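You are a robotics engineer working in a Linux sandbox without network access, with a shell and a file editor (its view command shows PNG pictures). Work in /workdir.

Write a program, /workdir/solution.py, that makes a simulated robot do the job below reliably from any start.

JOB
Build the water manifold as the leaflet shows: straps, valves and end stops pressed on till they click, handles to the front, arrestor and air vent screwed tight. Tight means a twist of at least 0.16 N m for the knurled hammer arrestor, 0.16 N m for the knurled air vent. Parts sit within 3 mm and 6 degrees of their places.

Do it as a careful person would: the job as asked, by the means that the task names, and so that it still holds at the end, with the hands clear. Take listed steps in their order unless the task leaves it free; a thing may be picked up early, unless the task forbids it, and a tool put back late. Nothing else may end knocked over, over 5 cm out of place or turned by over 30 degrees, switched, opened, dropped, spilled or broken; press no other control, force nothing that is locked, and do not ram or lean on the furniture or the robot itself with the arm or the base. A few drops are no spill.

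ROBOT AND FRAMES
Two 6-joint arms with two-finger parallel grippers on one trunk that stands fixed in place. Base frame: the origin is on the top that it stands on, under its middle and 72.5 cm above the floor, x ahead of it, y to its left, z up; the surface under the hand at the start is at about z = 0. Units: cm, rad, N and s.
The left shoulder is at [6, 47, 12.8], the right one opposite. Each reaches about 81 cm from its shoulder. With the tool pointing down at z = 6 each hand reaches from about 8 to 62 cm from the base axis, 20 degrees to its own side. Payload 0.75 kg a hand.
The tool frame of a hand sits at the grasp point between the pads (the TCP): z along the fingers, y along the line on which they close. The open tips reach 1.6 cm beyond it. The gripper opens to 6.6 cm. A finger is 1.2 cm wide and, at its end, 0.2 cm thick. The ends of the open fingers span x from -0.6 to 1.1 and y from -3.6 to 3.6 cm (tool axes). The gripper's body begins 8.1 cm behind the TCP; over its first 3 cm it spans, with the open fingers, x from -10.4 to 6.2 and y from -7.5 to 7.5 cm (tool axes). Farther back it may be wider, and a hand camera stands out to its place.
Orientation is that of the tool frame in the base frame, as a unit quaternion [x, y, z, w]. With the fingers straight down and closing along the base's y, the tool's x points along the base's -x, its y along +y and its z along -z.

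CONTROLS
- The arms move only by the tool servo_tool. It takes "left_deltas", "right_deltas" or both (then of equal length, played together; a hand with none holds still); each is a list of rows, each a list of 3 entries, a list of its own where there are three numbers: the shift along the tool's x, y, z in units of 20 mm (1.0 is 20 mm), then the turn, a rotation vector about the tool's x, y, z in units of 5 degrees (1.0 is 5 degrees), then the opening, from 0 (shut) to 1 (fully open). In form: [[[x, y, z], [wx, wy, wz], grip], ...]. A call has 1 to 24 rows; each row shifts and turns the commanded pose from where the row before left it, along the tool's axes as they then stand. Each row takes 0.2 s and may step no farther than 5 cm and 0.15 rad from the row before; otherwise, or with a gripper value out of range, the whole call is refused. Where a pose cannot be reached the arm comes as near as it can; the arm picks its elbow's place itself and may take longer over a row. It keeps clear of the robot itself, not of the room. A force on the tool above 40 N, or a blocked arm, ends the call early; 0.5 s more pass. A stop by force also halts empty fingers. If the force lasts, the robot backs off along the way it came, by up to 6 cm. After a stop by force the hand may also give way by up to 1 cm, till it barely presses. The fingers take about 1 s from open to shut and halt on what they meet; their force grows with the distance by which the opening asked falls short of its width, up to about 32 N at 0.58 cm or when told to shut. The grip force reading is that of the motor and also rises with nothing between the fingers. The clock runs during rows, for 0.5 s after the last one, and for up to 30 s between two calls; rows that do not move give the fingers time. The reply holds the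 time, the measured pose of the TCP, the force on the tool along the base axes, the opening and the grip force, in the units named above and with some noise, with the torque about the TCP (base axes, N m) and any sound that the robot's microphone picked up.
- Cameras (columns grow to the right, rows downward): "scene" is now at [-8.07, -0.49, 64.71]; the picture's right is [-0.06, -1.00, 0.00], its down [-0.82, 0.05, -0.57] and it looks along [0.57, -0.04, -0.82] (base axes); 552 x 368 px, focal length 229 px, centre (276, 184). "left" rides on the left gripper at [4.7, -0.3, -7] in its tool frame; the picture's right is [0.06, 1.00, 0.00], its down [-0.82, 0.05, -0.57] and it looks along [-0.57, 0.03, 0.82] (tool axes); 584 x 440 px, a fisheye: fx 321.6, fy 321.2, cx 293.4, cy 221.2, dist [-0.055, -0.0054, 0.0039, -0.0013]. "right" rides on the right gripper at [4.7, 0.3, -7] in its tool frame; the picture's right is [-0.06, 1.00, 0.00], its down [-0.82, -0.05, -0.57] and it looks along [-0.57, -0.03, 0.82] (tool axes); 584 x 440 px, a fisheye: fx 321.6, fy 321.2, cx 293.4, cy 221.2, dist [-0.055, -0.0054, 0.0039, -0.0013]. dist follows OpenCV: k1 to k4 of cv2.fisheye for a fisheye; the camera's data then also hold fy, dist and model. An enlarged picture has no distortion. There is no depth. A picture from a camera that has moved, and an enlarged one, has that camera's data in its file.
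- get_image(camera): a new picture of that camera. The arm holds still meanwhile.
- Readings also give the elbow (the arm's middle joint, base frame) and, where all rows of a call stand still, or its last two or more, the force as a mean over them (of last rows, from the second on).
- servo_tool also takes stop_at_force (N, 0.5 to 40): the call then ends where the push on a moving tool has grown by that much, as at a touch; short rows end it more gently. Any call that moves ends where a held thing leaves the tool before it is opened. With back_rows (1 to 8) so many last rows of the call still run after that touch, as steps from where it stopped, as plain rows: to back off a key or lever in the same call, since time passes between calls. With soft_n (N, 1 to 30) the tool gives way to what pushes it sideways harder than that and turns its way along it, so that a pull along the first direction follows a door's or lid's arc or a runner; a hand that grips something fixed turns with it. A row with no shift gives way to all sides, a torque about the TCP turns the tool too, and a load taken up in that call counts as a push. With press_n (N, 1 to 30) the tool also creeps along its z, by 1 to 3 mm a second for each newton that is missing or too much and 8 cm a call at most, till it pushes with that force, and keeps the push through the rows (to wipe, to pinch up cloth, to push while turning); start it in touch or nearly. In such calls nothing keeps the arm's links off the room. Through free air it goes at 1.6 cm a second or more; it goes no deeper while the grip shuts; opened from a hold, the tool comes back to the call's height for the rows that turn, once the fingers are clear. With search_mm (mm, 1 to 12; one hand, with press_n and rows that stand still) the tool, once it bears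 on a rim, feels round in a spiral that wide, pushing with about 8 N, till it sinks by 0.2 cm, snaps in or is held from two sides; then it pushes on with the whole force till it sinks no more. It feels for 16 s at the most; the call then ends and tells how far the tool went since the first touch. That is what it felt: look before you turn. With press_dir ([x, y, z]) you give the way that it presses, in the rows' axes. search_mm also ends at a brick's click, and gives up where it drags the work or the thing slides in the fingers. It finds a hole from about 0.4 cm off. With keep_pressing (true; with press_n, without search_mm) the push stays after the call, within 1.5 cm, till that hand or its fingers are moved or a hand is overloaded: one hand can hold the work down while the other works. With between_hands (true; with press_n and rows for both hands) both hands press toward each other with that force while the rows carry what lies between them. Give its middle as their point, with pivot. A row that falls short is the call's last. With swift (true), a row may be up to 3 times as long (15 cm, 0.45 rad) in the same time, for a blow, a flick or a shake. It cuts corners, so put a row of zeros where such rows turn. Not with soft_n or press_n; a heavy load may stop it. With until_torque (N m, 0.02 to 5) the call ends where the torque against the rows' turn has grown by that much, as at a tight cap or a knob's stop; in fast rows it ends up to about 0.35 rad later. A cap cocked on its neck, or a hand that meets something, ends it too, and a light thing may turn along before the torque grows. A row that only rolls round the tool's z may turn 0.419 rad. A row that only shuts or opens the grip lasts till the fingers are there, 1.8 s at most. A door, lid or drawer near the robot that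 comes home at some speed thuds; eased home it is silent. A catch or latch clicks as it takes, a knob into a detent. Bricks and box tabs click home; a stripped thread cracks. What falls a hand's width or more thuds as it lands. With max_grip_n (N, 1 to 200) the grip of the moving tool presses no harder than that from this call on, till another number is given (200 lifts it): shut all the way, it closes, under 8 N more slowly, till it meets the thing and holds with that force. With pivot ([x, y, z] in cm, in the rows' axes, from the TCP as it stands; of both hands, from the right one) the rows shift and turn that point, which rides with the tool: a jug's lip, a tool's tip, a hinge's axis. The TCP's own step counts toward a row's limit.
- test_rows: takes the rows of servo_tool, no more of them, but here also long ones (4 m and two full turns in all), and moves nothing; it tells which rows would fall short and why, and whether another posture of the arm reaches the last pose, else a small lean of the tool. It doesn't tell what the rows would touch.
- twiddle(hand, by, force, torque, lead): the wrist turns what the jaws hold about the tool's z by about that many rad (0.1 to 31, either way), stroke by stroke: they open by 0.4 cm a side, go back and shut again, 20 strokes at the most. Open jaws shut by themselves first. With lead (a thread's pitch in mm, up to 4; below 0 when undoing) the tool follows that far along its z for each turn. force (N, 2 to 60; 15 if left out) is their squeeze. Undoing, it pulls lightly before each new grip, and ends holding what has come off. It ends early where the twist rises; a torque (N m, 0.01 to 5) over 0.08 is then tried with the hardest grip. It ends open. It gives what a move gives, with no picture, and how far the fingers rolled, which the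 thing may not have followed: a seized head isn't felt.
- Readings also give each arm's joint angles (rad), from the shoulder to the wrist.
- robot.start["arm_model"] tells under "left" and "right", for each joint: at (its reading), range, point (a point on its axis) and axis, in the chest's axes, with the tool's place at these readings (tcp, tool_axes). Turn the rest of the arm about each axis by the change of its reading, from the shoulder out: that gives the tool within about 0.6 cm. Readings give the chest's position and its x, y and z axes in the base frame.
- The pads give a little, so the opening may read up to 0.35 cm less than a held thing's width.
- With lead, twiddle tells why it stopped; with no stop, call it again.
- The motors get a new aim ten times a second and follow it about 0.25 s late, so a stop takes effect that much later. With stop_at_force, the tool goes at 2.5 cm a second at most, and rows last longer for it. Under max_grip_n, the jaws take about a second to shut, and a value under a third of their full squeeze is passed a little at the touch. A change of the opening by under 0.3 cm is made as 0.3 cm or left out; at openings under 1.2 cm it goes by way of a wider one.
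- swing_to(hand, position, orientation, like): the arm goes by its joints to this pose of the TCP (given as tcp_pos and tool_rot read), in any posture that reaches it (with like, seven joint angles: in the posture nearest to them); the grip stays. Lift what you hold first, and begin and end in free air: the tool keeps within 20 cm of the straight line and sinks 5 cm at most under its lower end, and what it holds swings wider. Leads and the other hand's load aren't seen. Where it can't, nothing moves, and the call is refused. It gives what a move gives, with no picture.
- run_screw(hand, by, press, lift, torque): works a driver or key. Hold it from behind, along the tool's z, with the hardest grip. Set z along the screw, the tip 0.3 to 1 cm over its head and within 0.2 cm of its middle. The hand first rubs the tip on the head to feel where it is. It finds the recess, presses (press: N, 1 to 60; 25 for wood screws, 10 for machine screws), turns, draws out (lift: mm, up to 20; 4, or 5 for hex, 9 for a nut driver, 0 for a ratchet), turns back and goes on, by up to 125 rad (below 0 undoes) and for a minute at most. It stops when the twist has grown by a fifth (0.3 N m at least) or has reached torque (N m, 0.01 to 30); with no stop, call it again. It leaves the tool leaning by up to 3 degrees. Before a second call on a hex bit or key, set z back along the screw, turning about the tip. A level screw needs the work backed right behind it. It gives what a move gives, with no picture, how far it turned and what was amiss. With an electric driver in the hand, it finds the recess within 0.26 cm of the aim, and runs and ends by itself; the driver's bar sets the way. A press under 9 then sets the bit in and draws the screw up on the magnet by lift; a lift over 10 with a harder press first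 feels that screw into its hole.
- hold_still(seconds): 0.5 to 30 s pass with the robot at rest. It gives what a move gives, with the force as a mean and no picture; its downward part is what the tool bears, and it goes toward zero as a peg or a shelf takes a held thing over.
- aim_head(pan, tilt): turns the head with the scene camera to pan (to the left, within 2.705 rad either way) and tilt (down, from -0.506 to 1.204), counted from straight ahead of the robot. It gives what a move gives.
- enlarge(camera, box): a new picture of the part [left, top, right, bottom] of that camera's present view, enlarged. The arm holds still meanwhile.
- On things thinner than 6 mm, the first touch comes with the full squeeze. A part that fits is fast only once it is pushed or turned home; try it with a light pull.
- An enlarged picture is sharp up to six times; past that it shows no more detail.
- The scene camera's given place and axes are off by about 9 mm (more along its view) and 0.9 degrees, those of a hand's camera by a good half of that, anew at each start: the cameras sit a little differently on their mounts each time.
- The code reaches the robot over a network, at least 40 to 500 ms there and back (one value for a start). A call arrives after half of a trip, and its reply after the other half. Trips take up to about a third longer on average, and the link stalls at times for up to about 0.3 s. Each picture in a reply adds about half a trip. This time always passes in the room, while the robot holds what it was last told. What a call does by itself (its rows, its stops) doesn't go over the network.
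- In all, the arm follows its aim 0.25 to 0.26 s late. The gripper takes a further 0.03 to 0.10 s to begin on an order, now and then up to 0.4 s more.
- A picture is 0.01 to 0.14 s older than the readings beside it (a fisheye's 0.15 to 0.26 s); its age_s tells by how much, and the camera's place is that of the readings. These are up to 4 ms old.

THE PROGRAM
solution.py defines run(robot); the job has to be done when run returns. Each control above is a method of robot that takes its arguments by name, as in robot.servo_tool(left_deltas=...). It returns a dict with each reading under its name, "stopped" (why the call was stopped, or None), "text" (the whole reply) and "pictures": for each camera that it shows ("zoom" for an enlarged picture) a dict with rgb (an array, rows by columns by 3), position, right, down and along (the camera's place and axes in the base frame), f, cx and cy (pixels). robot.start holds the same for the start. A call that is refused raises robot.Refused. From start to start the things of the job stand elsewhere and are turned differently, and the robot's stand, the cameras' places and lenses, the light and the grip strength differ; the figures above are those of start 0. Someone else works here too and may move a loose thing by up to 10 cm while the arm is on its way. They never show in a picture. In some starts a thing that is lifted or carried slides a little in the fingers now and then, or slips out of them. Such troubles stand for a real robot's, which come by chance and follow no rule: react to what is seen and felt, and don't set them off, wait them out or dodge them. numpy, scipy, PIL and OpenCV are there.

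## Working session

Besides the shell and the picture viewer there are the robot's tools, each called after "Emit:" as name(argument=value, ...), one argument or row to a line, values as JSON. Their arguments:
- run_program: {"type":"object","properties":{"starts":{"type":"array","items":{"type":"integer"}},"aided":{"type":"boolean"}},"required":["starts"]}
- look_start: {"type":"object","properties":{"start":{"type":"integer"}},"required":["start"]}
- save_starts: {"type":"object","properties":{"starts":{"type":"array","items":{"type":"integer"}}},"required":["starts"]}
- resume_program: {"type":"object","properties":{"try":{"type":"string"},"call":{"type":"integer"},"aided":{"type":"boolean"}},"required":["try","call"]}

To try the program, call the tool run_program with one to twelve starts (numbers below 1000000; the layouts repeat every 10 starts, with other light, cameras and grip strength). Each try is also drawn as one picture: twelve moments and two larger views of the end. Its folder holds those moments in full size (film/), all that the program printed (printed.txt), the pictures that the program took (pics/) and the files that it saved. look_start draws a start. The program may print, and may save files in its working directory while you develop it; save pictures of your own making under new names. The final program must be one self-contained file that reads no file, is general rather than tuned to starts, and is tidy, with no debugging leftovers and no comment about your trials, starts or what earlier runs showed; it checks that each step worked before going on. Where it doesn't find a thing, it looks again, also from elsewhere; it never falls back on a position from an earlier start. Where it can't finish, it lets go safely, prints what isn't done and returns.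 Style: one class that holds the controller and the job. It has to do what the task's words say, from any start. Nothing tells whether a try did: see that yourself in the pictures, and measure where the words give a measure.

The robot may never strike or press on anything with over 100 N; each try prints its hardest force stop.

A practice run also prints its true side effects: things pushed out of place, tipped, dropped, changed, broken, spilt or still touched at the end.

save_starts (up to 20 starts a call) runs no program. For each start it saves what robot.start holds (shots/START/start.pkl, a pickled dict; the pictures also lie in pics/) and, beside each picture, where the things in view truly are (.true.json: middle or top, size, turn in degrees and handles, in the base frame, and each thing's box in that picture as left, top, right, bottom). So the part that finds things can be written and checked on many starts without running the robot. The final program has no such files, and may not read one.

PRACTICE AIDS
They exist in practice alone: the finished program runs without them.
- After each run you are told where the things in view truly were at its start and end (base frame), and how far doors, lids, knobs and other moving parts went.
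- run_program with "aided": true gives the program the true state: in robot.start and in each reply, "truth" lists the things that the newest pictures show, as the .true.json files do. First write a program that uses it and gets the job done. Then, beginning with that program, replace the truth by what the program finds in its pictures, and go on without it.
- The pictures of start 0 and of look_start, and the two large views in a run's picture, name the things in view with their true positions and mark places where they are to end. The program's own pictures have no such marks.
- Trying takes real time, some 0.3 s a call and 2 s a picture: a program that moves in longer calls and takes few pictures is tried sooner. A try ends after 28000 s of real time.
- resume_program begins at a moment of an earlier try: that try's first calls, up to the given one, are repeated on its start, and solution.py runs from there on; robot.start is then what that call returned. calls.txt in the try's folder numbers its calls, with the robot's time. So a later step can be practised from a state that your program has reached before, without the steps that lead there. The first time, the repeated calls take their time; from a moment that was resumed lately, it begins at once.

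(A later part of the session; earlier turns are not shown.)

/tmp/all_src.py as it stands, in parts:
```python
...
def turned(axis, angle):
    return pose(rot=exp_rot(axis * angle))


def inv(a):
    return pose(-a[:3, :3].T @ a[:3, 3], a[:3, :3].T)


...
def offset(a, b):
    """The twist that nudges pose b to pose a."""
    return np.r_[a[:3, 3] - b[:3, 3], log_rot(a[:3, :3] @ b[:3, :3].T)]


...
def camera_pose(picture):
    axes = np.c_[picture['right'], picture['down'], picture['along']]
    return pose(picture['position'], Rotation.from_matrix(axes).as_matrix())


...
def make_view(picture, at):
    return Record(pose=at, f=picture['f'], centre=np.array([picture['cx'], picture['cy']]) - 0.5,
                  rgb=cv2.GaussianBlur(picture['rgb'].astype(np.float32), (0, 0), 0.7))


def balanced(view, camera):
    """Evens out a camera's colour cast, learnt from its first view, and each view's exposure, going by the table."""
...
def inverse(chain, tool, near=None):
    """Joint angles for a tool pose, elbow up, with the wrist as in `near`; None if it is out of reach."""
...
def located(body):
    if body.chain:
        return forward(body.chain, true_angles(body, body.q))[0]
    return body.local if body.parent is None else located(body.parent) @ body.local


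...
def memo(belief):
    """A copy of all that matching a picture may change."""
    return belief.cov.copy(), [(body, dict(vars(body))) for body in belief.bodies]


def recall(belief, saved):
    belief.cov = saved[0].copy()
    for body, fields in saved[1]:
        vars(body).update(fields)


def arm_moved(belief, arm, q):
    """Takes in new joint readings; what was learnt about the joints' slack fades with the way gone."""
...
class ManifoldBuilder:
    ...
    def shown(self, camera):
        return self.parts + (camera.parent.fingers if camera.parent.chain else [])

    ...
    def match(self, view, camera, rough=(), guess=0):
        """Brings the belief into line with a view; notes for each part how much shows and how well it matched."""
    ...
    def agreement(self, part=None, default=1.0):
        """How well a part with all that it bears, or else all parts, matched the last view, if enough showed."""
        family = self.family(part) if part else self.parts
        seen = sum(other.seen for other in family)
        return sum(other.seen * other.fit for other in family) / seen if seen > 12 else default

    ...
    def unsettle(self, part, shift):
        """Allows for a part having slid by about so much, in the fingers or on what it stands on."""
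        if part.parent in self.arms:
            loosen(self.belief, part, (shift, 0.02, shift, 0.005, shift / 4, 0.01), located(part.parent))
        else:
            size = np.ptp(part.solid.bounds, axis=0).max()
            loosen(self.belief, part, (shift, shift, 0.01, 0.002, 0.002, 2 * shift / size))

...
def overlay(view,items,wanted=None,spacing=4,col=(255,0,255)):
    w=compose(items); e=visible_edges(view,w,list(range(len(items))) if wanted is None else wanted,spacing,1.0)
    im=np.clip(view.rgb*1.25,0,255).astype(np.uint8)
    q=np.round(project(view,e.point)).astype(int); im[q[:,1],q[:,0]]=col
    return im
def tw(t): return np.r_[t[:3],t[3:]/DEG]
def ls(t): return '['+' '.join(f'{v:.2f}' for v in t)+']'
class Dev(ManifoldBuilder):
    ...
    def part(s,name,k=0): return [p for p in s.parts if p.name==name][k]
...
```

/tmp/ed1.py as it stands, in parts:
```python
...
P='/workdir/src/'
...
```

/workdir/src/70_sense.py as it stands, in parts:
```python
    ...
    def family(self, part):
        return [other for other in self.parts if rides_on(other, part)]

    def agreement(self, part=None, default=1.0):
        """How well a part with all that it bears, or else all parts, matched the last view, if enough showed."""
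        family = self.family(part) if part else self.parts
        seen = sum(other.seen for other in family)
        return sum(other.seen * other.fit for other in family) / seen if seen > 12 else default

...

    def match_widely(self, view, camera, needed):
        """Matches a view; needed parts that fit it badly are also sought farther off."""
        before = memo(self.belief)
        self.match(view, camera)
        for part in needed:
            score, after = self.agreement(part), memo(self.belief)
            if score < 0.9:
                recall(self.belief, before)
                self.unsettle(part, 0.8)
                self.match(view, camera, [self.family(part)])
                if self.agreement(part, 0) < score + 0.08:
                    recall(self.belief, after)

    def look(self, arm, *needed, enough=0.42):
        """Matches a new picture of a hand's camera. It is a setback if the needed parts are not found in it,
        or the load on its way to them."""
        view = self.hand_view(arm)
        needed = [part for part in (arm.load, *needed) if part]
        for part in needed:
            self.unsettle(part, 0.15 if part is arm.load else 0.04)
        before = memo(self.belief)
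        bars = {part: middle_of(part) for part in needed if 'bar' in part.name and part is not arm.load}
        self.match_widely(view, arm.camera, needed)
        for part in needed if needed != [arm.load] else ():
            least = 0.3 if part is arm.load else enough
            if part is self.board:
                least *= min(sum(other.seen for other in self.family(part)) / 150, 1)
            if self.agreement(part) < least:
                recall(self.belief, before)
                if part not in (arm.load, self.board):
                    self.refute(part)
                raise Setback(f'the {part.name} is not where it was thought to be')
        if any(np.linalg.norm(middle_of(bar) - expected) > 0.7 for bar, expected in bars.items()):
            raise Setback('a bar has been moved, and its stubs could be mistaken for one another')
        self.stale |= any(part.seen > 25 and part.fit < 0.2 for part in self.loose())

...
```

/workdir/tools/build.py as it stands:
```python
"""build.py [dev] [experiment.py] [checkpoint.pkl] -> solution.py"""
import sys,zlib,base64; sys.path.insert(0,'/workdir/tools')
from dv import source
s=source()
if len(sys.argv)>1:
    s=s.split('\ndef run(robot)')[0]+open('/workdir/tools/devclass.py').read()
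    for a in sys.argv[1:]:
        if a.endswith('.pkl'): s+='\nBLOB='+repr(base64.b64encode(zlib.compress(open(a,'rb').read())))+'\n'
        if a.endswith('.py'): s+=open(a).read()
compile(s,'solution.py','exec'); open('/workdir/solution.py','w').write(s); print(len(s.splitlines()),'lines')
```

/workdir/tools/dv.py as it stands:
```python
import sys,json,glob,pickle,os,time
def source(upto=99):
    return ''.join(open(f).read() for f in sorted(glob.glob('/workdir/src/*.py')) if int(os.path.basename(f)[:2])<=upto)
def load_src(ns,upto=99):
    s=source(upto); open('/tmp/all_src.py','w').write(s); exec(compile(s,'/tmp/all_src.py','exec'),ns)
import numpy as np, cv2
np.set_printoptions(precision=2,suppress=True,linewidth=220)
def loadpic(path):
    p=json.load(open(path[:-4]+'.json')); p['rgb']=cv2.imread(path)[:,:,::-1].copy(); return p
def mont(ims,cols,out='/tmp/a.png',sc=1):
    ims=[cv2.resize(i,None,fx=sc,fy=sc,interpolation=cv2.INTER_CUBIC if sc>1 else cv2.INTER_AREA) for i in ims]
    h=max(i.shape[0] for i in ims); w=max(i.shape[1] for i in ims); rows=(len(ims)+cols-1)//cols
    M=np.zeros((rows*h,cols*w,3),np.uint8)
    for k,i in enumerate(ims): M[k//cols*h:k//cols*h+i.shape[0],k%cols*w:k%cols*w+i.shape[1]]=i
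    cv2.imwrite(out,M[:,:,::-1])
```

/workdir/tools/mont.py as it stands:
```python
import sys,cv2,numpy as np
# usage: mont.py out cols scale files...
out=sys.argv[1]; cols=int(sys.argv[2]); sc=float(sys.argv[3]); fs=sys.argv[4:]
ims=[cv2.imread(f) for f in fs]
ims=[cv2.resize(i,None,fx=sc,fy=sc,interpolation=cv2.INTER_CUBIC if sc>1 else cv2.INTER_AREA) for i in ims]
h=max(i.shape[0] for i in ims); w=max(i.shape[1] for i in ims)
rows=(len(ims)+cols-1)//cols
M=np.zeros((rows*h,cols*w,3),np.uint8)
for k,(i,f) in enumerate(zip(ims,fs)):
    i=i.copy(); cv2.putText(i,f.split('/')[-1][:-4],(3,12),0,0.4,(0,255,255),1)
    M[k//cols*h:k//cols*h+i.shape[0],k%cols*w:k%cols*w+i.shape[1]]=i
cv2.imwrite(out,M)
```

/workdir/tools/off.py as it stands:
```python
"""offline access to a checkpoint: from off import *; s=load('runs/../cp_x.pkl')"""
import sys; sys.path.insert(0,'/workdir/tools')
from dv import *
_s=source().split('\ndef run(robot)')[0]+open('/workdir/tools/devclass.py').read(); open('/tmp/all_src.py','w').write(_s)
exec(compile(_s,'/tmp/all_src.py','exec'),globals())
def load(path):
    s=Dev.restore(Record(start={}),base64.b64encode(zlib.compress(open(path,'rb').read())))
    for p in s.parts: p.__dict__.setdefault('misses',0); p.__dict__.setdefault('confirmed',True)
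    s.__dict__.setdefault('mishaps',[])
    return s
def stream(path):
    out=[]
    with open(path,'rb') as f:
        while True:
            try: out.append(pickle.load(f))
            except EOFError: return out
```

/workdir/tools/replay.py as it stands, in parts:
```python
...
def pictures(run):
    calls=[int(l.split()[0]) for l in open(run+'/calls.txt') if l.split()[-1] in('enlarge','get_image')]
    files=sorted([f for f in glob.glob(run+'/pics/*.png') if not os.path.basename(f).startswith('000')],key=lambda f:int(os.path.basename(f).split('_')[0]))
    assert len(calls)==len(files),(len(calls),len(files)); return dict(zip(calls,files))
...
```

```bash
cd /workdir && grep -n -A40 "cp_10_341\|^ *34[0-9] " runs/040_start196/log.txt | sed -n 1,120p | cut -c1-220; cat tools/devclass.py | head -150
```

```text
# ======== DEV
import pickle, time, zlib, base64, sys, traceback
np.set_printoptions(precision=2, suppress=True, linewidth=220)
import types
sys.modules['devrec']=types.ModuleType('devrec'); sys.modules['devrec'].Record=Record; Record.__module__='devrec'
def overlay(view,items,wanted=None,spacing=4,col=(255,0,255)):
    w=compose(items); e=visible_edges(view,w,list(range(len(items))) if wanted is None else wanted,spacing,1.0)
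    im=np.clip(view.rgb*1.25,0,255).astype(np.uint8)
    q=np.round(project(view,e.point)).astype(int); im[q[:,1],q[:,0]]=col
    return im
def tw(t): return np.r_[t[:3],t[3:]/DEG]
def ls(t): return '['+' '.join(f'{v:.2f}' for v in t)+']'
class Dev(ManifoldBuilder):
    n=0; t=0; truth=None; view=None; seat=None
    def say(s,*a):
        with open('log.txt','a') as f: print(f'[{s.n} {s.t:.0f}s]',*a,file=f)
    def call(s,control,**k):
        s.n+=1; r=super().call(control,**k); s.t=r.get('t',s.t); s.truth=r.get('truth',s.truth)
        if 't' in r:
            s.r={a:b for a,b in r.items() if a!='pictures'}
            keep=' | '.join(l for l in r['text'].split('\n') if not l.startswith(('t:','left_','right_','left joints','right joints','chest','head pan','stopped')) and 'stops so far' not in l)
            if r['stopped'] or keep.strip() and not keep.startswith('All'): s.say('  >',control,r['stopped'] or '',keep[:200],r.get('heard',''))
        return r
    def draw(s,view,camera):
        shown=s.shown(camera); view.pose=located(camera)
        im=overlay(view,[(b.solid,located(b)) for b in shown]+s.hiding(camera),list(range(len(shown))))
        cv2.imwrite(f'ov_{s.n:04d}_{camera.name}.jpg',im[:,:,::-1],[cv2.IMWRITE_JPEG_QUALITY,88])
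    def hand_view(s,arm): s.view=super().hand_view(arm); return s.view
    def panorama(s): s.view=super().panorama(); return s.view
    def poor(s,lim=0.5): return ' '.join(f'{b.name.replace(" ","_")}:{b.seen:.0f}/{b.fit:.2f}' for b in s.parts if b.seen>12 and b.fit<lim and b.name!='leaflet')
    def match_widely(s,view,camera,needed):
        super().match_widely(view,camera,needed); s.last=[round(float(s.agreement(p)),2) for p in needed]
    def look(s,arm,*needed,**k):
        l0=arm.load.local.copy() if arm.load else None; n0=[located(p) for p in needed]; load=arm.load
        try: super().look(arm,*needed,**k)
        except Setback: s.say('  failed look',s.last); raise
        finally:
            s.draw(s.view,arm.camera)
            s.say('  look',' '.join(f'{p.name.replace(" ","_")} {sum(o.seen for o in s.family(p)):.0f}/{s.agreement(p):.2f}'+(f' moved {ls(tw(offset(located(p),a)))}' if np.abs(offset(located(p),a)[:3]).max()>0.25 else '') for p,a in zip(needed,n0)),
                  f'load {load.seen:.0f}/{load.fit:.2f} '+(f'slid {ls(tw(offset(inv(l0),inv(load.local))))}' if np.abs(offset(load.local,l0)[:3]).max()>0.25 else '') if load else '','| poor',s.poor())
    def survey(s):
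        t0=time.process_time(); super().survey(); s.draw(s.view,s.scene); s.say('SURVEY',f'{time.process_time()-t0:.0f}s missing',s.missing(),'poor',s.poor(0.55))
    def seek(s,view,camera):
        super().seek(view,camera); s.draw(view,camera)
    def add_part(s,name,at,*a):
        p=super().add_part(name,at,*a); s.say('  found',name,ls(middle_of(p)),'up',round(at[2,2],1),'yaw',round(heading(at[:3,0])/DEG)); return p
    def forget(s,part): s.say('  forget',part.name,ls(middle_of(part)),f'{part.seen:.0f}/{part.fit:.2f}'); super().forget(part)
    def pick(s,move):
        g=move.grasp; s.say('PICK',move.part.name,ls(middle_of(move.part)),move.arm.side,f'cost {move.cost:.2f} tilt {math.degrees(math.atan2(-g[2,0],-g[2,2])):.0f} h {move.point} w {move.width} gap {move.gap} hid {int(g[1,0]>0)}','flip' if not np.allclose(move.start,located(move.part),atol=0.5) else '','to',ls(move.goal[:3,3]))
        super().pick(move); s.say('  in hand',ls(tw(offset(inv(move.part.local),g))),'w',move.arm.width,'grip',s.r[move.arm.side+'_gripper_force'])
    def settle(s,arm,tool,*a):
        n=s.n; super().settle(arm,tool,*a); s.say('  settled',s.n-n,ls(tw(offset(located(arm),tool))))
    def press(s,arm,force,rows,**k):
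        a=located(arm); r=super().press(arm,force,rows,**k)
        if 'until_torque' in k: s.say(f'  stroke {len(rows)} rows, off {ls(tw(offset(located(arm),a)))} T {arm.twist:.2f} F',s.r[arm.side+'_wrist_force'],'q',ls(arm.q),r)
        else: s.say('  press',force,k or '','went',ls(tw(offset(located(arm),a))),'over',round(s.height_over(arm,place_of(s.seat)),2) if arm.load else '','F',s.r[arm.side+'_wrist_force'],'w',arm.width)
        return r
    def push(s,arm,force):
        a=located(arm); super().push(arm,force)
        s.say('  push',force,'went',ls(tw(offset(located(arm),a))),'F',s.r[arm.side+'_wrist_force'],'T',s.r[arm.side+'_ft_torque'],'w',arm.width,'q',ls(arm.q))
    def plan_stroke(s,part):
        m=super().plan_stroke(part); g=m.grasp; s.say('STROKE',m.arm.side,len(m.run),f'tilt {math.degrees(math.atan2(-g[2,0],-g[2,2])):.0f}'); return m
    def examine(s,spot,arm,tools): s.say('INSPECT',ls(spot),arm.side,len(tools)); super().examine(spot,arm,tools)
    def seek_around(s,views,spot):
        names={id(k.solid):n for n,k in KINDS.items()}; t0=time.process_time()
        pickle.dump(dict(spot=spot,missing=s.missing(),parts=[(p.name,located(p),p in s.loose()) for p in s.parts],truth=s.truth,
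            views=[dict(pose=v.pose,f=v.f,centre=v.centre,robot=v.robot,rgb=cv2.imencode('.png',np.clip(v.rgb*200,0,65535).astype(np.uint16))[1]) for v in views]),open(f'ex_{s.n:04d}.pkl','wb')) if s.missing() else 0
        out=super().seek_around(views,spot); s.say(f'  around {time.process_time()-t0:.0f}s missing',s.missing())
        for k,v in enumerate(views):
            im=overlay(v,[(b.solid,located(b)) for b in s.parts]+v.robot,list(range(len(s.parts))))
            cv2.imwrite(f'ex_{s.n:04d}_{k}.jpg',im[:,:,::-1],[cv2.IMWRITE_JPEG_QUALITY,88])
        return out
    def sight_strap(s,arm,part):
        sc=[]; old=s.agreement
        def ag(*a,**k): sc.append(old(*a,**k)); return sc[-1]
        s.agreement=ag
        try: super().sight_strap(arm,part)
        finally: del s.agreement
        s.draw(s.view,arm.camera); s.say('  SIGHT strap',ls(sc),ls(middle_of(part)),'z',ls(located(part)[:3,2]))
    def turn_over(s,part): s.say('TURN OVER',part.name); super().turn_over(part)
    def sight_handle(s,arm,part):
        sd=lambda: math.sqrt(s.belief.cov[part.slot,part.slot][5,5])/DEG
        a,y=sd(),heading(located(part)[:3,0]); r=super().sight_handle(arm,part)
        if 'valve' in part.name: s.say(f'  handle sd {a:.1f}',f'SIGHT -> {sd():.1f} turned {wrap(heading(located(part)[:3,0])-y)/DEG:.1f}' if r else '')
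        return r
    def put_down(s,arm,*a):
        s.say('PUT DOWN',arm.load.name); super().put_down(arm,*a)
    def tighten(s,arm):
        q=arm.q[5]; r=super().tighten(arm); s.say(f'  tighten {arm.q[5]-q:.2f} T {arm.twist:.2f} F',s.r[arm.side+'_wrist_force'],r); return r
    def fill(s,seat):
        s.seat=seat; s.say('FILL',s.seats.index(seat),seat.name)
        try: super().fill(seat)
        except Setback as e: s.say('SETBACK',e); raise
        s.say('DONE',seat.name,f'misfit {s.misfit(seat):.2f}',ls(tw(offset(seat.part.local,seat.at))),f'{seat.part.seen:.0f}/{seat.part.fit:.2f}')
    def recover(s,*a):
        try: super().recover(*a)
        except Setback as e: s.say('SETBACK in recover',e); raise
    def attempt(s,seat):
        if seat.tries<4: s.checkpoint(f'{s.seats.index(seat):02d}')
        return super().attempt(seat)
    def checkpoint(s,tag):
        d={a:b for a,b in s.__dict__.items() if a not in('robot','view','prepare')}
        things=[b for b in s.belief.bodies if b.__dict__.get('name') in KINDS]
        for p in things: p.solid=None
        pickle.dump(d,open(f'cp_{tag}_{s.n}.pkl','wb'))
        for p in things: p.solid=KINDS[p.name].solid
    @classmethod
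    def restore(cls,robot,blob):
        s=cls.__new__(cls); s.__dict__.update(pickle.loads(zlib.decompress(base64.b64decode(blob)))); s.robot=robot
        for p in s.belief.bodies:
            if p.__dict__.get('name') in KINDS: p.solid=KINDS[p.name].solid
        for a in s.arms:
            for f,sh in zip(a.fingers,FINGERS.values()): f.solid=sh
        s.prepare=lambda: None
        return s
    def part(s,name,k=0): return [p for p in s.parts if p.name==name][k]
    def state(s,tag,arm,ref=None):
        s.say(tag,arm.side,'tcp',located(arm)[:3,3],'' if ref is None else ('off',tw(offset(located(arm),ref)).round(2).tolist()),'F',s.r[arm.side+'_wrist_force'],'T',s.r[arm.side+'_ft_torque'],'w',arm.width,s.r[arm.side+'_gripper_force'])
def run(robot):
    s=Dev.restore(robot,BLOB) if 'BLOB' in globals() else Dev(robot)
    try: s.build()
    except Exception: s.say(traceback.format_exc()); raise
```

```bash
cd /workdir && awk -F'[][ ]' '$2>=335 && $2<=480' runs/040_start196/log.txt | cut -c1-200 | head -120; grep -h "load [0-9]*/0\.[0-3]" runs/040_start*/log.txt runs/039_start*/log.txt 2>/dev/null | cut -c1-200 | head -40
```

```text
[336 710s]   look blue_valve 141/0.46  | poor blue_valve:141/0.46
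[336 710s]   settled 0 [-0.01 -0.00 -0.10 0.22 0.19 0.33]
[339 714s]   look  load 72/0.55  | poor 
[339 714s]   in hand [-0.09 -0.04 -0.05 -0.27 0.29 -0.31] w 2.56 grip 33.6
[339 714s] PUT DOWN blue valve
[340 717s]   > servo_tool stopped in row 4 (left hand): the held thing left the tool; the commanded pose is now the measured one  
[341 718s] SETBACK the arm was stopped on its way
[341 718s]   forget blue valve [18.46 23.86 5.86] 72/0.55
[349 725s]   found blue valve [19.68 26.73 1.18] up 0.0 yaw 153
[349 725s] SURVEY 6s missing [] poor 
[349 725s]   forget blue valve [19.68 26.73 1.18] 52/0.70
[349 725s] INSPECT [19.68 26.73 1.18] left 3
[357 756s]   found blue valve [19.65 26.72 1.18] up 0.0 yaw 153
[357 756s]   around 8s missing []
[357 756s] FILL 10 blue valve
[357 756s] PICK blue valve [19.65 26.72 1.18] left cost 3.57 tilt 50 h (0, 0, 5.85) w 2.68 gap 1.8 hid 1  to [14.00 27.00 0.00]
[359 777s]   look blue_valve 134/0.67  | poor board:15/0.38
[359 777s]   handle sd 0.1 
[361 780s]   look blue_valve 177/0.62  | poor 
[361 780s]   settled 0 [-0.02 0.05 0.00 0.26 0.17 0.24]
[364 784s]   look  load 172/0.68  | poor 
[364 784s]   in hand [-0.09 -0.03 -0.06 -0.03 -0.71 0.24] w 2.56 grip 33.4
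[364 784s] PUT DOWN blue valve
[367 796s]   look  load 173/0.70  | poor 
[369 798s]   look  load 172/0.73  | poor 
[370 800s]   settled 1 [-0.03 0.03 -0.03 0.04 -0.18 0.06]
[372 803s]   press 3  went [0.10 -0.14 -0.53 -0.14 -0.11 0.05] over -5.59 F [1.8, 1.0, 6.0] w 2.56
[376 807s]   look blue_valve 127/0.78  | poor 
[376 807s] PICK blue valve [13.77 26.14 3.10] left cost 0.35 tilt -0 h (0, 0, 4.5) w 2.68 gap 1.8 hid 0  to [30.95 5.57 5.58]
[379 818s]   look blue_valve 126/0.64  | poor 
[379 818s]   handle sd 0.9 
[381 820s]   look blue_valve 209/0.65  | poor 
[381 820s]   settled 0 [0.00 0.04 -0.11 0.23 0.06 0.03]
[384 824s]   look  load 200/0.66  | poor 
[384 824s]   in hand [0.03 0.00 -0.17 0.34 0.46 -0.45] w 2.56 grip 32.8
[386 829s]   failed look [0.17, 0.73]
[386 829s]   look board 0/1.00 load 200/0.66  | poor 
[386 829s] SETBACK the blue valve is not where it was thought to be
[393 837s] SURVEY 3s missing [] poor blue_valve:33/0.14
[393 837s] PUT DOWN blue valve
[395 844s]   look  load 200/0.18 slid [-0.19 -0.40 -0.13 -2.85 1.14 0.48] | poor blue_valve:200/0.18
[397 846s]   look  load 207/0.16 slid [-0.07 -0.15 0.03 -2.15 1.09 0.37] | poor blue_valve:207/0.16
[398 848s]   > servo_tool stopped in row 2 (left hand): the held thing left the tool; the commanded pose is now the measured one  
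[399 849s] SETBACK in recover the arm was stopped on its way
[399 849s]   forget blue valve [30.41 36.40 2.88] 207/0.16
[407 855s]   found blue valve [29.08 36.66 1.18] up 0.0 yaw -106
[407 855s] SURVEY 4s missing [] poor 
[407 855s]   forget blue valve [29.09 36.67 1.18] 53/0.70
[407 855s] INSPECT [29.09 36.67 1.18] left 3
[415 883s]   found blue valve [29.04 36.64 1.21] up -0.0 yaw -108
[415 883s]   around 9s missing []
[415 883s] FILL 10 blue valve
[415 883s] PICK blue valve [29.04 36.64 1.21] left cost 2.55 tilt -90 h (0, 0, 5.85) w 2.68 gap 1.8 hid 0  to [20.17 35.86 1.34]
[417 909s]   look blue_valve 127/0.72  | poor 
[417 909s]   handle sd 2.0 
[419 911s]   look blue_valve 174/0.66  | poor 
[419 911s]   settled 0 [0.01 0.08 -0.03 -1.69 1.65 0.13]
[422 916s]   look  load 134/0.60  | poor 
[422 916s]   in hand [-0.08 -0.00 0.05 0.25 1.28 2.01] w 2.56 grip 33.4
[422 916s] PUT DOWN blue valve
[425 924s]   look  load 133/0.64  | poor 
[427 926s]   look  load 134/0.64  | poor 
[427 926s]   settled 0 [0.01 0.02 0.24 -0.09 -0.54 0.07]
[429 930s]   press 3  went [0.06 0.00 -0.39 -0.29 0.14 -0.08] over -4.26 F [-1.0, 0.3, 8.5] w 2.56
[433 934s]   look blue_valve 125/0.68  | poor 
[433 934s] PICK blue valve [23.04 37.35 1.22] left cost 3.18 tilt 50 h (0, 0, 5.85) w 2.68 gap 1.8 hid 1  to [23.00 36.00 0.00]
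[436 949s]   look blue_valve 137/0.70  | poor 
[436 949s]   handle sd 0.2 
[438 952s]   look blue_valve 196/0.60  | poor 
[439 954s]   settled 1 [0.03 -0.05 -0.04 0.27 0.14 0.43]
[442 957s]   look  load 190/0.65  | poor 
[442 957s]   in hand [-0.10 -0.05 0.00 1.27 -0.19 1.88] w 2.56 grip 33.3
[442 957s] PUT DOWN blue valve
[445 966s]   look  load 190/0.69  | poor 
[447 968s]   look  load 196/0.71  | poor 
[448 970s]   settled 1 [0.04 0.01 0.03 -0.39 -0.00 -0.31]
[450 973s]   press 3  went [-0.05 0.01 -0.36 0.22 0.25 0.18] over -5.55 F [1.0, 2.2, 8.5] w 2.56
[454 978s]   look blue_valve 138/0.80  | poor 
[454 978s] PICK blue valve [23.08 35.40 3.10] left cost 0.35 tilt 20 h (0, 0, 4.5) w 2.68 gap 1.8 hid 0  to [30.95 5.58 5.58]
[457 989s]   look blue_valve 126/0.77  | poor 
[457 989s]   handle sd 0.7 
[459 992s]   look blue_valve 205/0.66  | poor 
[459 992s]   settled 0 [0.07 0.04 -0.14 0.27 0.23 0.20]
[462 997s]   look  load 210/0.59  | poor 
[462 997s]   in hand [0.05 0.14 -0.18 0.34 -0.17 -0.32] w 2.59 grip 33.3
[464 1002s]   look board 415/0.74 load 205/0.62  | poor 
[466 1006s]   look board 368/0.73 load 194/0.61  | poor 
[469 1012s]   settled 3 [-0.00 0.01 0.04 -0.27 -0.17 -0.07]
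[471 1015s]   press 10  went [0.15 -0.06 -2.21 -0.06 -0.08 0.24] over -0.02 F [-4.2, 4.5, 9.9] w 2.59
[473 1018s]   push 22 went [-0.00 0.02 -0.04 -0.07 0.20 0.16] F [0.7, -1.5, 22.4] T [-0.01, 0.09, 0.04] w 2.56 q [-1.16 0.33 1.61 0.40 0.97 -1.09]
[474 1020s]   > servo_tool  heard: snap snap
[474 1020s]   push 26 went [-0.02 0.01 -0.11 0.27 0.19 -0.07] F [1.0, -1.4, 25.2] T [0.02, 0.02, 0.01] w 2.59 q [-1.16 0.33 1.61 0.40 0.97 -1.09]
[478 1024s]   look board 526/0.76  | poor 
[478 1024s]   handle sd 0.8 
[478 1024s] DONE blue valve misfit 0.08 [-0.01 0.01 -0.05 -0.20 0.42 -0.18] 117/0.72
[478 1024s] FILL 11 red valve
[478 1024s] PICK red valve [17.97 -28.68 3.10] right cost 0.84 tilt -10 h (0, 0, 4.5) w 2.68 gap 1.8 hid 0  to [22.55 5.66 5.55]
[841 2412s]   look  load 202/0.34  | poor blue_valve:202/0.34
[843 2416s]   look  load 225/0.29  | poor blue_valve:225/0.29
[395 844s]   look  load 200/0.18 slid [-0.19 -0.40 -0.13 -2.85 1.14 0.48] | poor blue_valve:200/0.18
[397 846s]   look  load 207/0.16 slid [-0.07 -0.15 0.03 -2.15 1.09 0.37] | poor blue_valve:207/0.16
[429 905s]   look board 569/0.74 load 56/0.39  | poor end_stop:56/0.39
[475 1013s]   look board 481/0.65 load 58/0.39  | poor blue_valve:47/0.49 end_stop:58/0.39
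```

```bash
cd /workdir && grep -l "load 202/0.34" runs/04*/log.txt; cat > /tmp/t14.py <<'E'
import sys; sys.path.insert(0,'/workdir/tools')
from replay import *
os.chdir('/tmp')
run='/workdir/runs/040_start196'; P=pictures(run)
s=load(run+'/cp_10_386.pkl'); arm=s.arms[0]; part=arm.load; print(part.name)
start=memo(s.belief); ims=[]
for c in (386,395,397):
    recall(s.belief,start); pic=loadpic(P[c])
    arm_moved(s.belief,arm,inverse(arm.nominal,camera_pose(pic)@inv(S0.arms[0].camera.local)))
    v=balanced(make_view(pic,located(arm.camera)),arm.camera); s.unsettle(part,0.15); before=memo(s.belief); l0=part.local.copy(); res=[]
    for turn in (0,0.3,-0.3,0.6,-0.6):
        recall(s.belief,before); t0=time.process_time()
        part.local=turned(Y,turn)@part.local; s.unsettle(part,0.8); s.match(v,arm.camera,[[part]])
        print(c,turn,round(s.agreement(part,0),2),round(part.seen),ls(tw(offset(inv(l0),inv(part.local)))),round(time.process_time()-t0,1)); res.append((s.agreement(part,0),memo(s.belief)))
    recall(s.belief,max(res,key=lambda r:r[0])[1]); shown=s.shown(arm.camera); v.pose=located(arm.camera)
    cv2.imwrite(f'/tmp/pv_{c}.jpg',overlay(v,[(b.solid,located(b)) for b in shown],list(range(len(shown))))[:,:,::-1])
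E
OMP_NUM_THREADS=1 python3 /tmp/t14.py && python3 tools/mont.py /tmp/m.png 3 0.7 /tmp/pv_386.jpg /tmp/pv_395.jpg /tmp/pv_397.jpg
```

```text
runs/040_start191/log.txt
blue valve
386 0 0.23 181 [-0.76 -1.27 -2.03 1.03 -0.63 -0.05] 0.5
386 0.3 0.19 224 [-0.26 -0.52 0.86 -5.77 3.44 0.09] 0.6
386 -0.3 0.6 69 [-0.83 -1.39 -1.54 18.76 -10.91 -0.12] 0.5
386 0.6 0.19 230 [-0.22 -0.33 1.07 -22.61 13.55 -0.02] 0.4
386 -0.6 0.52 75 [-0.82 -1.39 -1.48 19.79 -11.79 -0.19] 0.3
395 0 0.18 183 [-0.01 -0.12 -0.86 -6.24 3.10 0.58] 0.3
395 0.3 0.14 205 [0.05 0.05 0.10 -17.20 10.00 0.71] 0.3
395 -0.3 0.32 103 [-0.53 -0.99 0.31 27.08 -15.75 0.68] 0.3
395 0.6 0.11 210 [0.15 0.23 0.78 -13.81 8.26 0.43] 0.3
395 -0.6 0.41 123 [-0.81 -1.37 -1.14 27.61 -15.88 0.05] 0.2
397 0 0.15 174 [0.08 0.12 -1.16 -13.15 7.29 0.46] 0.3
397 0.3 0.13 200 [-0.11 -0.28 -0.09 -12.18 7.10 0.60] 0.3
397 -0.3 0.45 132 [-0.71 -1.19 -1.56 13.25 -7.86 -0.10] 0.3
397 0.6 0.14 228 [-0.17 -0.30 0.65 -25.49 14.93 0.54] 0.6
397 -0.6 0.45 124 [-0.71 -1.19 -1.57 13.45 -8.04 -0.09] 0.4
```

View /tmp/m.png

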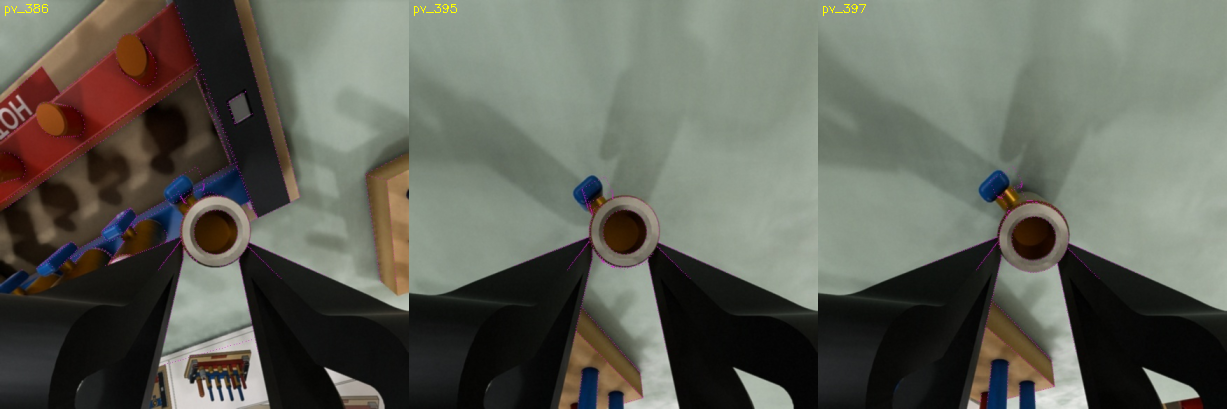

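```bash
cd /workdir && python3 - <<'E'
p='src/70_sense.py'; s=open(p).read()
old=s[s.index("    def match_widely("):s.index("    def look(self")]
new='''    def match_widely(self, view, camera, needed):
        """Matches a view; needed parts that fit it badly are also sought farther off, a load also as swung round."""
        before = memo(self.belief)
        self.match(view, camera)
        for part, (swing, least, gain) in itertools.product(needed, ((0, 0.9, 0.08), (0.3, 0.3, 0.2), (-0.3, 0.3, 0.2))):
            score, after = self.agreement(part), memo(self.belief)
            glimpsed = part is self.board and self.showing(part) < 50
            if score < least and not glimpsed and (not swing or part.parent in self.arms):
                recall(self.belief, before)
                part.local = turned(Y, swing) @ part.local
                self.unsettle(part, 0.8)
                self.match(view, camera, [self.family(part)])
                if self.agreement(part, 0) < score + gain:
                    recall(self.belief, after)

'''
new=new.replace('''        for part, (swing, least, gain) in itertools.product(needed, ((0, 0.9, 0.08), (0.3, 0.3, 0.2), (-0.3, 0.3, 0.2))):
            score, after = self.agreement(part), memo(self.belief)
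''','''        for part, swing in itertools.product(needed, (0, 0.3, -0.3)):
            score, after = self.agreement(part), memo(self.belief)
            least, gain = (0.3, 0.2) if swing else (0.9, 0.08)
''')
s=s.replace(old,new)
old2='''        family = self.family(part) if part else self.parts
        seen = sum(other.seen for other in family)
'''
assert old2 in s
s=s.replace('''    def agreement(self, part=None''','''    def showing(self, part):
        """How many edge points of a part, with all that it bears, showed in the last view."""
        return sum(other.seen for other in self.family(part))

    def agreement(self, part=None''')
old3="least *= min(sum(other.seen for other in self.family(part)) / 150, 1)"
assert old3 in s
s=s.replace(old3,"least *= min(self.showing(part) / 150, 1)")
open(p,'w').write(s)
E
awk 'length>120' src/*.py; sed -n 48,104p src/70_sense.py
cat > /tmp/t15.py <<'E'
import sys; sys.path.insert(0,'/workdir/tools')
from replay import *
os.chdir('/tmp')
run='/workdir/runs/040_start196'; P=pictures(run)
s=load(run+'/cp_10_386.pkl'); arm=s.arms[0]; part=arm.load; print(part.name)
for c in (386,395,397):
    pic=loadpic(P[c])
    arm_moved(s.belief,arm,inverse(arm.nominal,camera_pose(pic)@inv(S0.arms[0].camera.local)))
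    v=balanced(make_view(pic,located(arm.camera)),arm.camera); s.unsettle(part,0.15); l0=part.local.copy(); b0=located(s.board)
    s.match_widely(v,arm.camera,[part,s.board] if c==386 else [part])
    print(c,round(s.agreement(part,0),2),round(part.seen),ls(tw(offset(inv(l0),inv(part.local)))),s.agreement(s.board),ls(tw(offset(located(s.board),b0))))
E
OMP_NUM_THREADS=1 python3 /tmp/t15.py
```

```text
    def showing(self, part):
        """How many edge points of a part, with all that it bears, showed in the last view."""
        return sum(other.seen for other in self.family(part))

    def agreement(self, part=None, default=1.0):
        """How well a part with all that it bears, or else all parts, matched the last view, if enough showed."""
        family = self.family(part) if part else self.parts
        seen = sum(other.seen for other in family)
        return sum(other.seen * other.fit for other in family) / seen if seen > 12 else default

    def orient(self, view, arm):
        """Matches a view of a hand's camera that may be far from where it is read, from several first guesses
        at how it is rolled. Returns whether the view could be made out."""
        before, rough, scores = memo(self.belief), [arm.fingers, self.parts], {}
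        roll = view.pose[:3, 2] @ sensitivity(self.belief, arm.camera)[3:]
        deviation = self.belief.cov @ roll / math.sqrt(roll @ self.belief.cov @ roll)
        for count in (0, 0.7, -0.7, 1.4, -1.4, 2.1, -2.1, 2.8, -2.8, 3.5, -3.5):
            self.match(view, arm.camera, rough, count * deviation)
            scores[count] = self.agreement(default=0 if count else 1)
            if scores[count] > 0.56:
                return True
            recall(self.belief, before)
        best = max(scores, key=scores.get)
        if scores[best] > 0.45:
            self.match(view, arm.camera, rough, best * deviation)
        return scores[best] > 0.45

    def unsettle(self, part, shift):
        """Allows for a part having slid by about so much, in the fingers or on what it stands on."""
        if part.parent in self.arms:
            loosen(self.belief, part, (shift, 0.02, shift, 0.005, shift / 4, 0.01), located(part.parent))
        else:
            size = np.ptp(part.solid.bounds, axis=0).max()
            loosen(self.belief, part, (shift, shift, 0.01, 0.002, 0.002, 2 * shift / size))

    def match_widely(self, view, camera, needed):
        """Matches a view; needed parts that fit it badly are also sought farther off, a load also as swung round."""
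        before = memo(self.belief)
        self.match(view, camera)
        for part, swing in itertools.product(needed, (0, 0.3, -0.3)):
            score, after = self.agreement(part), memo(self.belief)
            least, gain = (0.3, 0.2) if swing else (0.9, 0.08)
            glimpsed = part is self.board and self.showing(part) < 50
            if score < least and not glimpsed and (not swing or part.parent in self.arms):
                recall(self.belief, before)
                part.local = turned(Y, swing) @ part.local
                self.unsettle(part, 0.8)
                self.match(view, camera, [self.family(part)])
                if self.agreement(part, 0) < score + gain:
                    recall(self.belief, after)

    def look(self, arm, *needed, enough=0.42):
        """Matches a new picture of a hand's camera. It is a setback if the needed parts are not found in it,
        or the load on its way to them."""
        view = self.hand_view(arm)
        needed = [part for part in (arm.load, *needed) if part]
blue valve
386 0.6 69 [-0.83 -1.39 -1.54 18.76 -10.91 -0.12] 0.7590120970533281 [0.00 0.02 0.00 -0.08 -0.04 -0.03]
395 0.49 77 [-0.00 0.00 -0.00 0.25 -0.22 0.19] 1.0 [-0.00 0.00 -0.00 0.00 0.00 0.00]
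397 0.47 84 [0.10 0.19 0.08 0.33 -0.35 0.19] 1.0 [-0.00 0.00 -0.00 0.00 0.00 0.00]
```

```bash
cd /workdir && cp -r src src_bak_042 && python3 tools/build.py && wc -l solution.py && python3 -m py_compile solution.py && (python3 -m pyflakes solution.py 2>/dev/null || true) && grep -n "open(\|pickle\|truth\|DEV\|start [0-9]\|trial\|earlier run" solution.py; sed -n 1,130p solution.py
```

```text
2268 lines
2268 solution.py
"""Builds the water manifold shown on the leaflet with two arms.

All lengths are in cm. Every part has a small solid model made of blocks and
cones. The models are matched to the edges in the camera pictures, which tells
where the parts are and where the hands truly are relative to them.
"""
import contextlib
import itertools
import math
from collections import Counter
from types import SimpleNamespace

import cv2
import numpy as np
from scipy.spatial import cKDTree
from scipy.spatial.transform import Rotation


class Record(SimpleNamespace):
    """Named fields, compared by identity."""
    __eq__, __ne__, __hash__ = object.__eq__, object.__ne__, object.__hash__


# ---------------------------------------------------------------- rigid motion

X, Y, Z = np.eye(3)
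DEG = math.pi / 180


def unit(v):
    return v / np.maximum(np.linalg.norm(v, axis=-1, keepdims=True), 1e-12)


def exp_rot(w):
    return cv2.Rodrigues(np.asarray(w, float))[0]


def log_rot(rot):
    return Rotation.from_matrix(rot).as_rotvec()


def pose(position=(0, 0, 0), rot=None):
    out = np.eye(4)
    out[:3, 3] = position
    if rot is not None:
        out[:3, :3] = rot
    return out


def turned(axis, angle):
    return pose(rot=exp_rot(axis * angle))


def inv(a):
    return pose(-a[:3, :3].T @ a[:3, 3], a[:3, :3].T)


def apply(a, points):
    return np.asarray(points) @ a[:3, :3].T + a[:3, 3]


def nudged(a, twist):
    """Shifts a pose and turns it about its own origin, both along the outer axes."""
    return pose(a[:3, 3] + twist[:3], exp_rot(twist[3:]) @ a[:3, :3])


def offset(a, b):
    """The twist that nudges pose b to pose a."""
    return np.r_[a[:3, 3] - b[:3, 3], log_rot(a[:3, :3] @ b[:3, :3].T)]


def adjoint(a):
    """Takes a twist in the frame of pose a to a twist about the outer origin."""
    rot = a[:3, :3]
    return np.block([[rot, np.cross(a[:3, 3], rot.T).T], [np.zeros((3, 3)), rot]])


def lifted(a, height):
    return pose(Z * height) @ a


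def aligning(a, b):
    """The shortest rotation that takes direction a to direction b."""
    axis = np.cross(a, b)
    return exp_rot(unit(axis) * math.atan2(np.linalg.norm(axis), a @ b))


def heading(v):
    return math.atan2(v[1], v[0])


def wrap(angle):
    return (angle + math.pi) % (2 * math.pi) - math.pi


# ---------------------------------------------------------------- solid models

OPAQUE, TABLE, WOOD, STEEL, BLUE, RED, BRASS, COPPER, BLACK, WHITE, BORE, PAPER = range(-1, 11)
CORNERS = np.array(list(itertools.product((0, 1), repeat=3)))
BLOCK_EDGES = np.array([(a, a + bit) for bit in (1, 2, 4) for a in range(8) if not a & bit])
BLOCK_FACES = np.array([(0, 1, 3, 2), (4, 6, 7, 5), (0, 4, 5, 1), (2, 3, 7, 6), (0, 2, 6, 4), (1, 5, 7, 3)])


def block(material, xs, ys, zs, top=None):
    """A box, or with top = (xs, ys) a box that tapers from zs[0] to zs[1]."""
    spans = [(sorted(xs), sorted(ys)), tuple(map(sorted, top or (xs, ys)))]
    return [('block', material, [(spans[k][0][i], spans[k][1][j], zs[k]) for i, j, k in CORNERS])]


def lathe(material, profile, at=(0, 0, 0), axis=Z):
    """A solid of revolution through the (height, radius) pairs of the profile."""
    return [('cone', material, [*(np.array(at) + axis * z0), *axis, z1 - z0, r0, r1])
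            for (z0, r0), (z1, r1) in zip(profile, profile[1:])]


def solid(*groups):
    pieces = [piece for group in groups for piece in group]
    blocks = [p for p in pieces if p[0] == 'block']
    cones = [p for p in pieces if p[0] == 'cone']
    return make_solid(np.array([p[2] for p in blocks], float).reshape(-1, 8, 3),
                      np.array([p[2] for p in cones], float).reshape(-1, 9), np.array([p[1] for p in blocks + cones]))


def make_solid(blocks, cones, materials):
    shape = Record(blocks=blocks, cones=cones, materials=materials)
    shape.skin = skin(shape)
    shape.bounds = np.where(CORNERS, shape.skin.max(0), shape.skin.min(0))
    return shape
```

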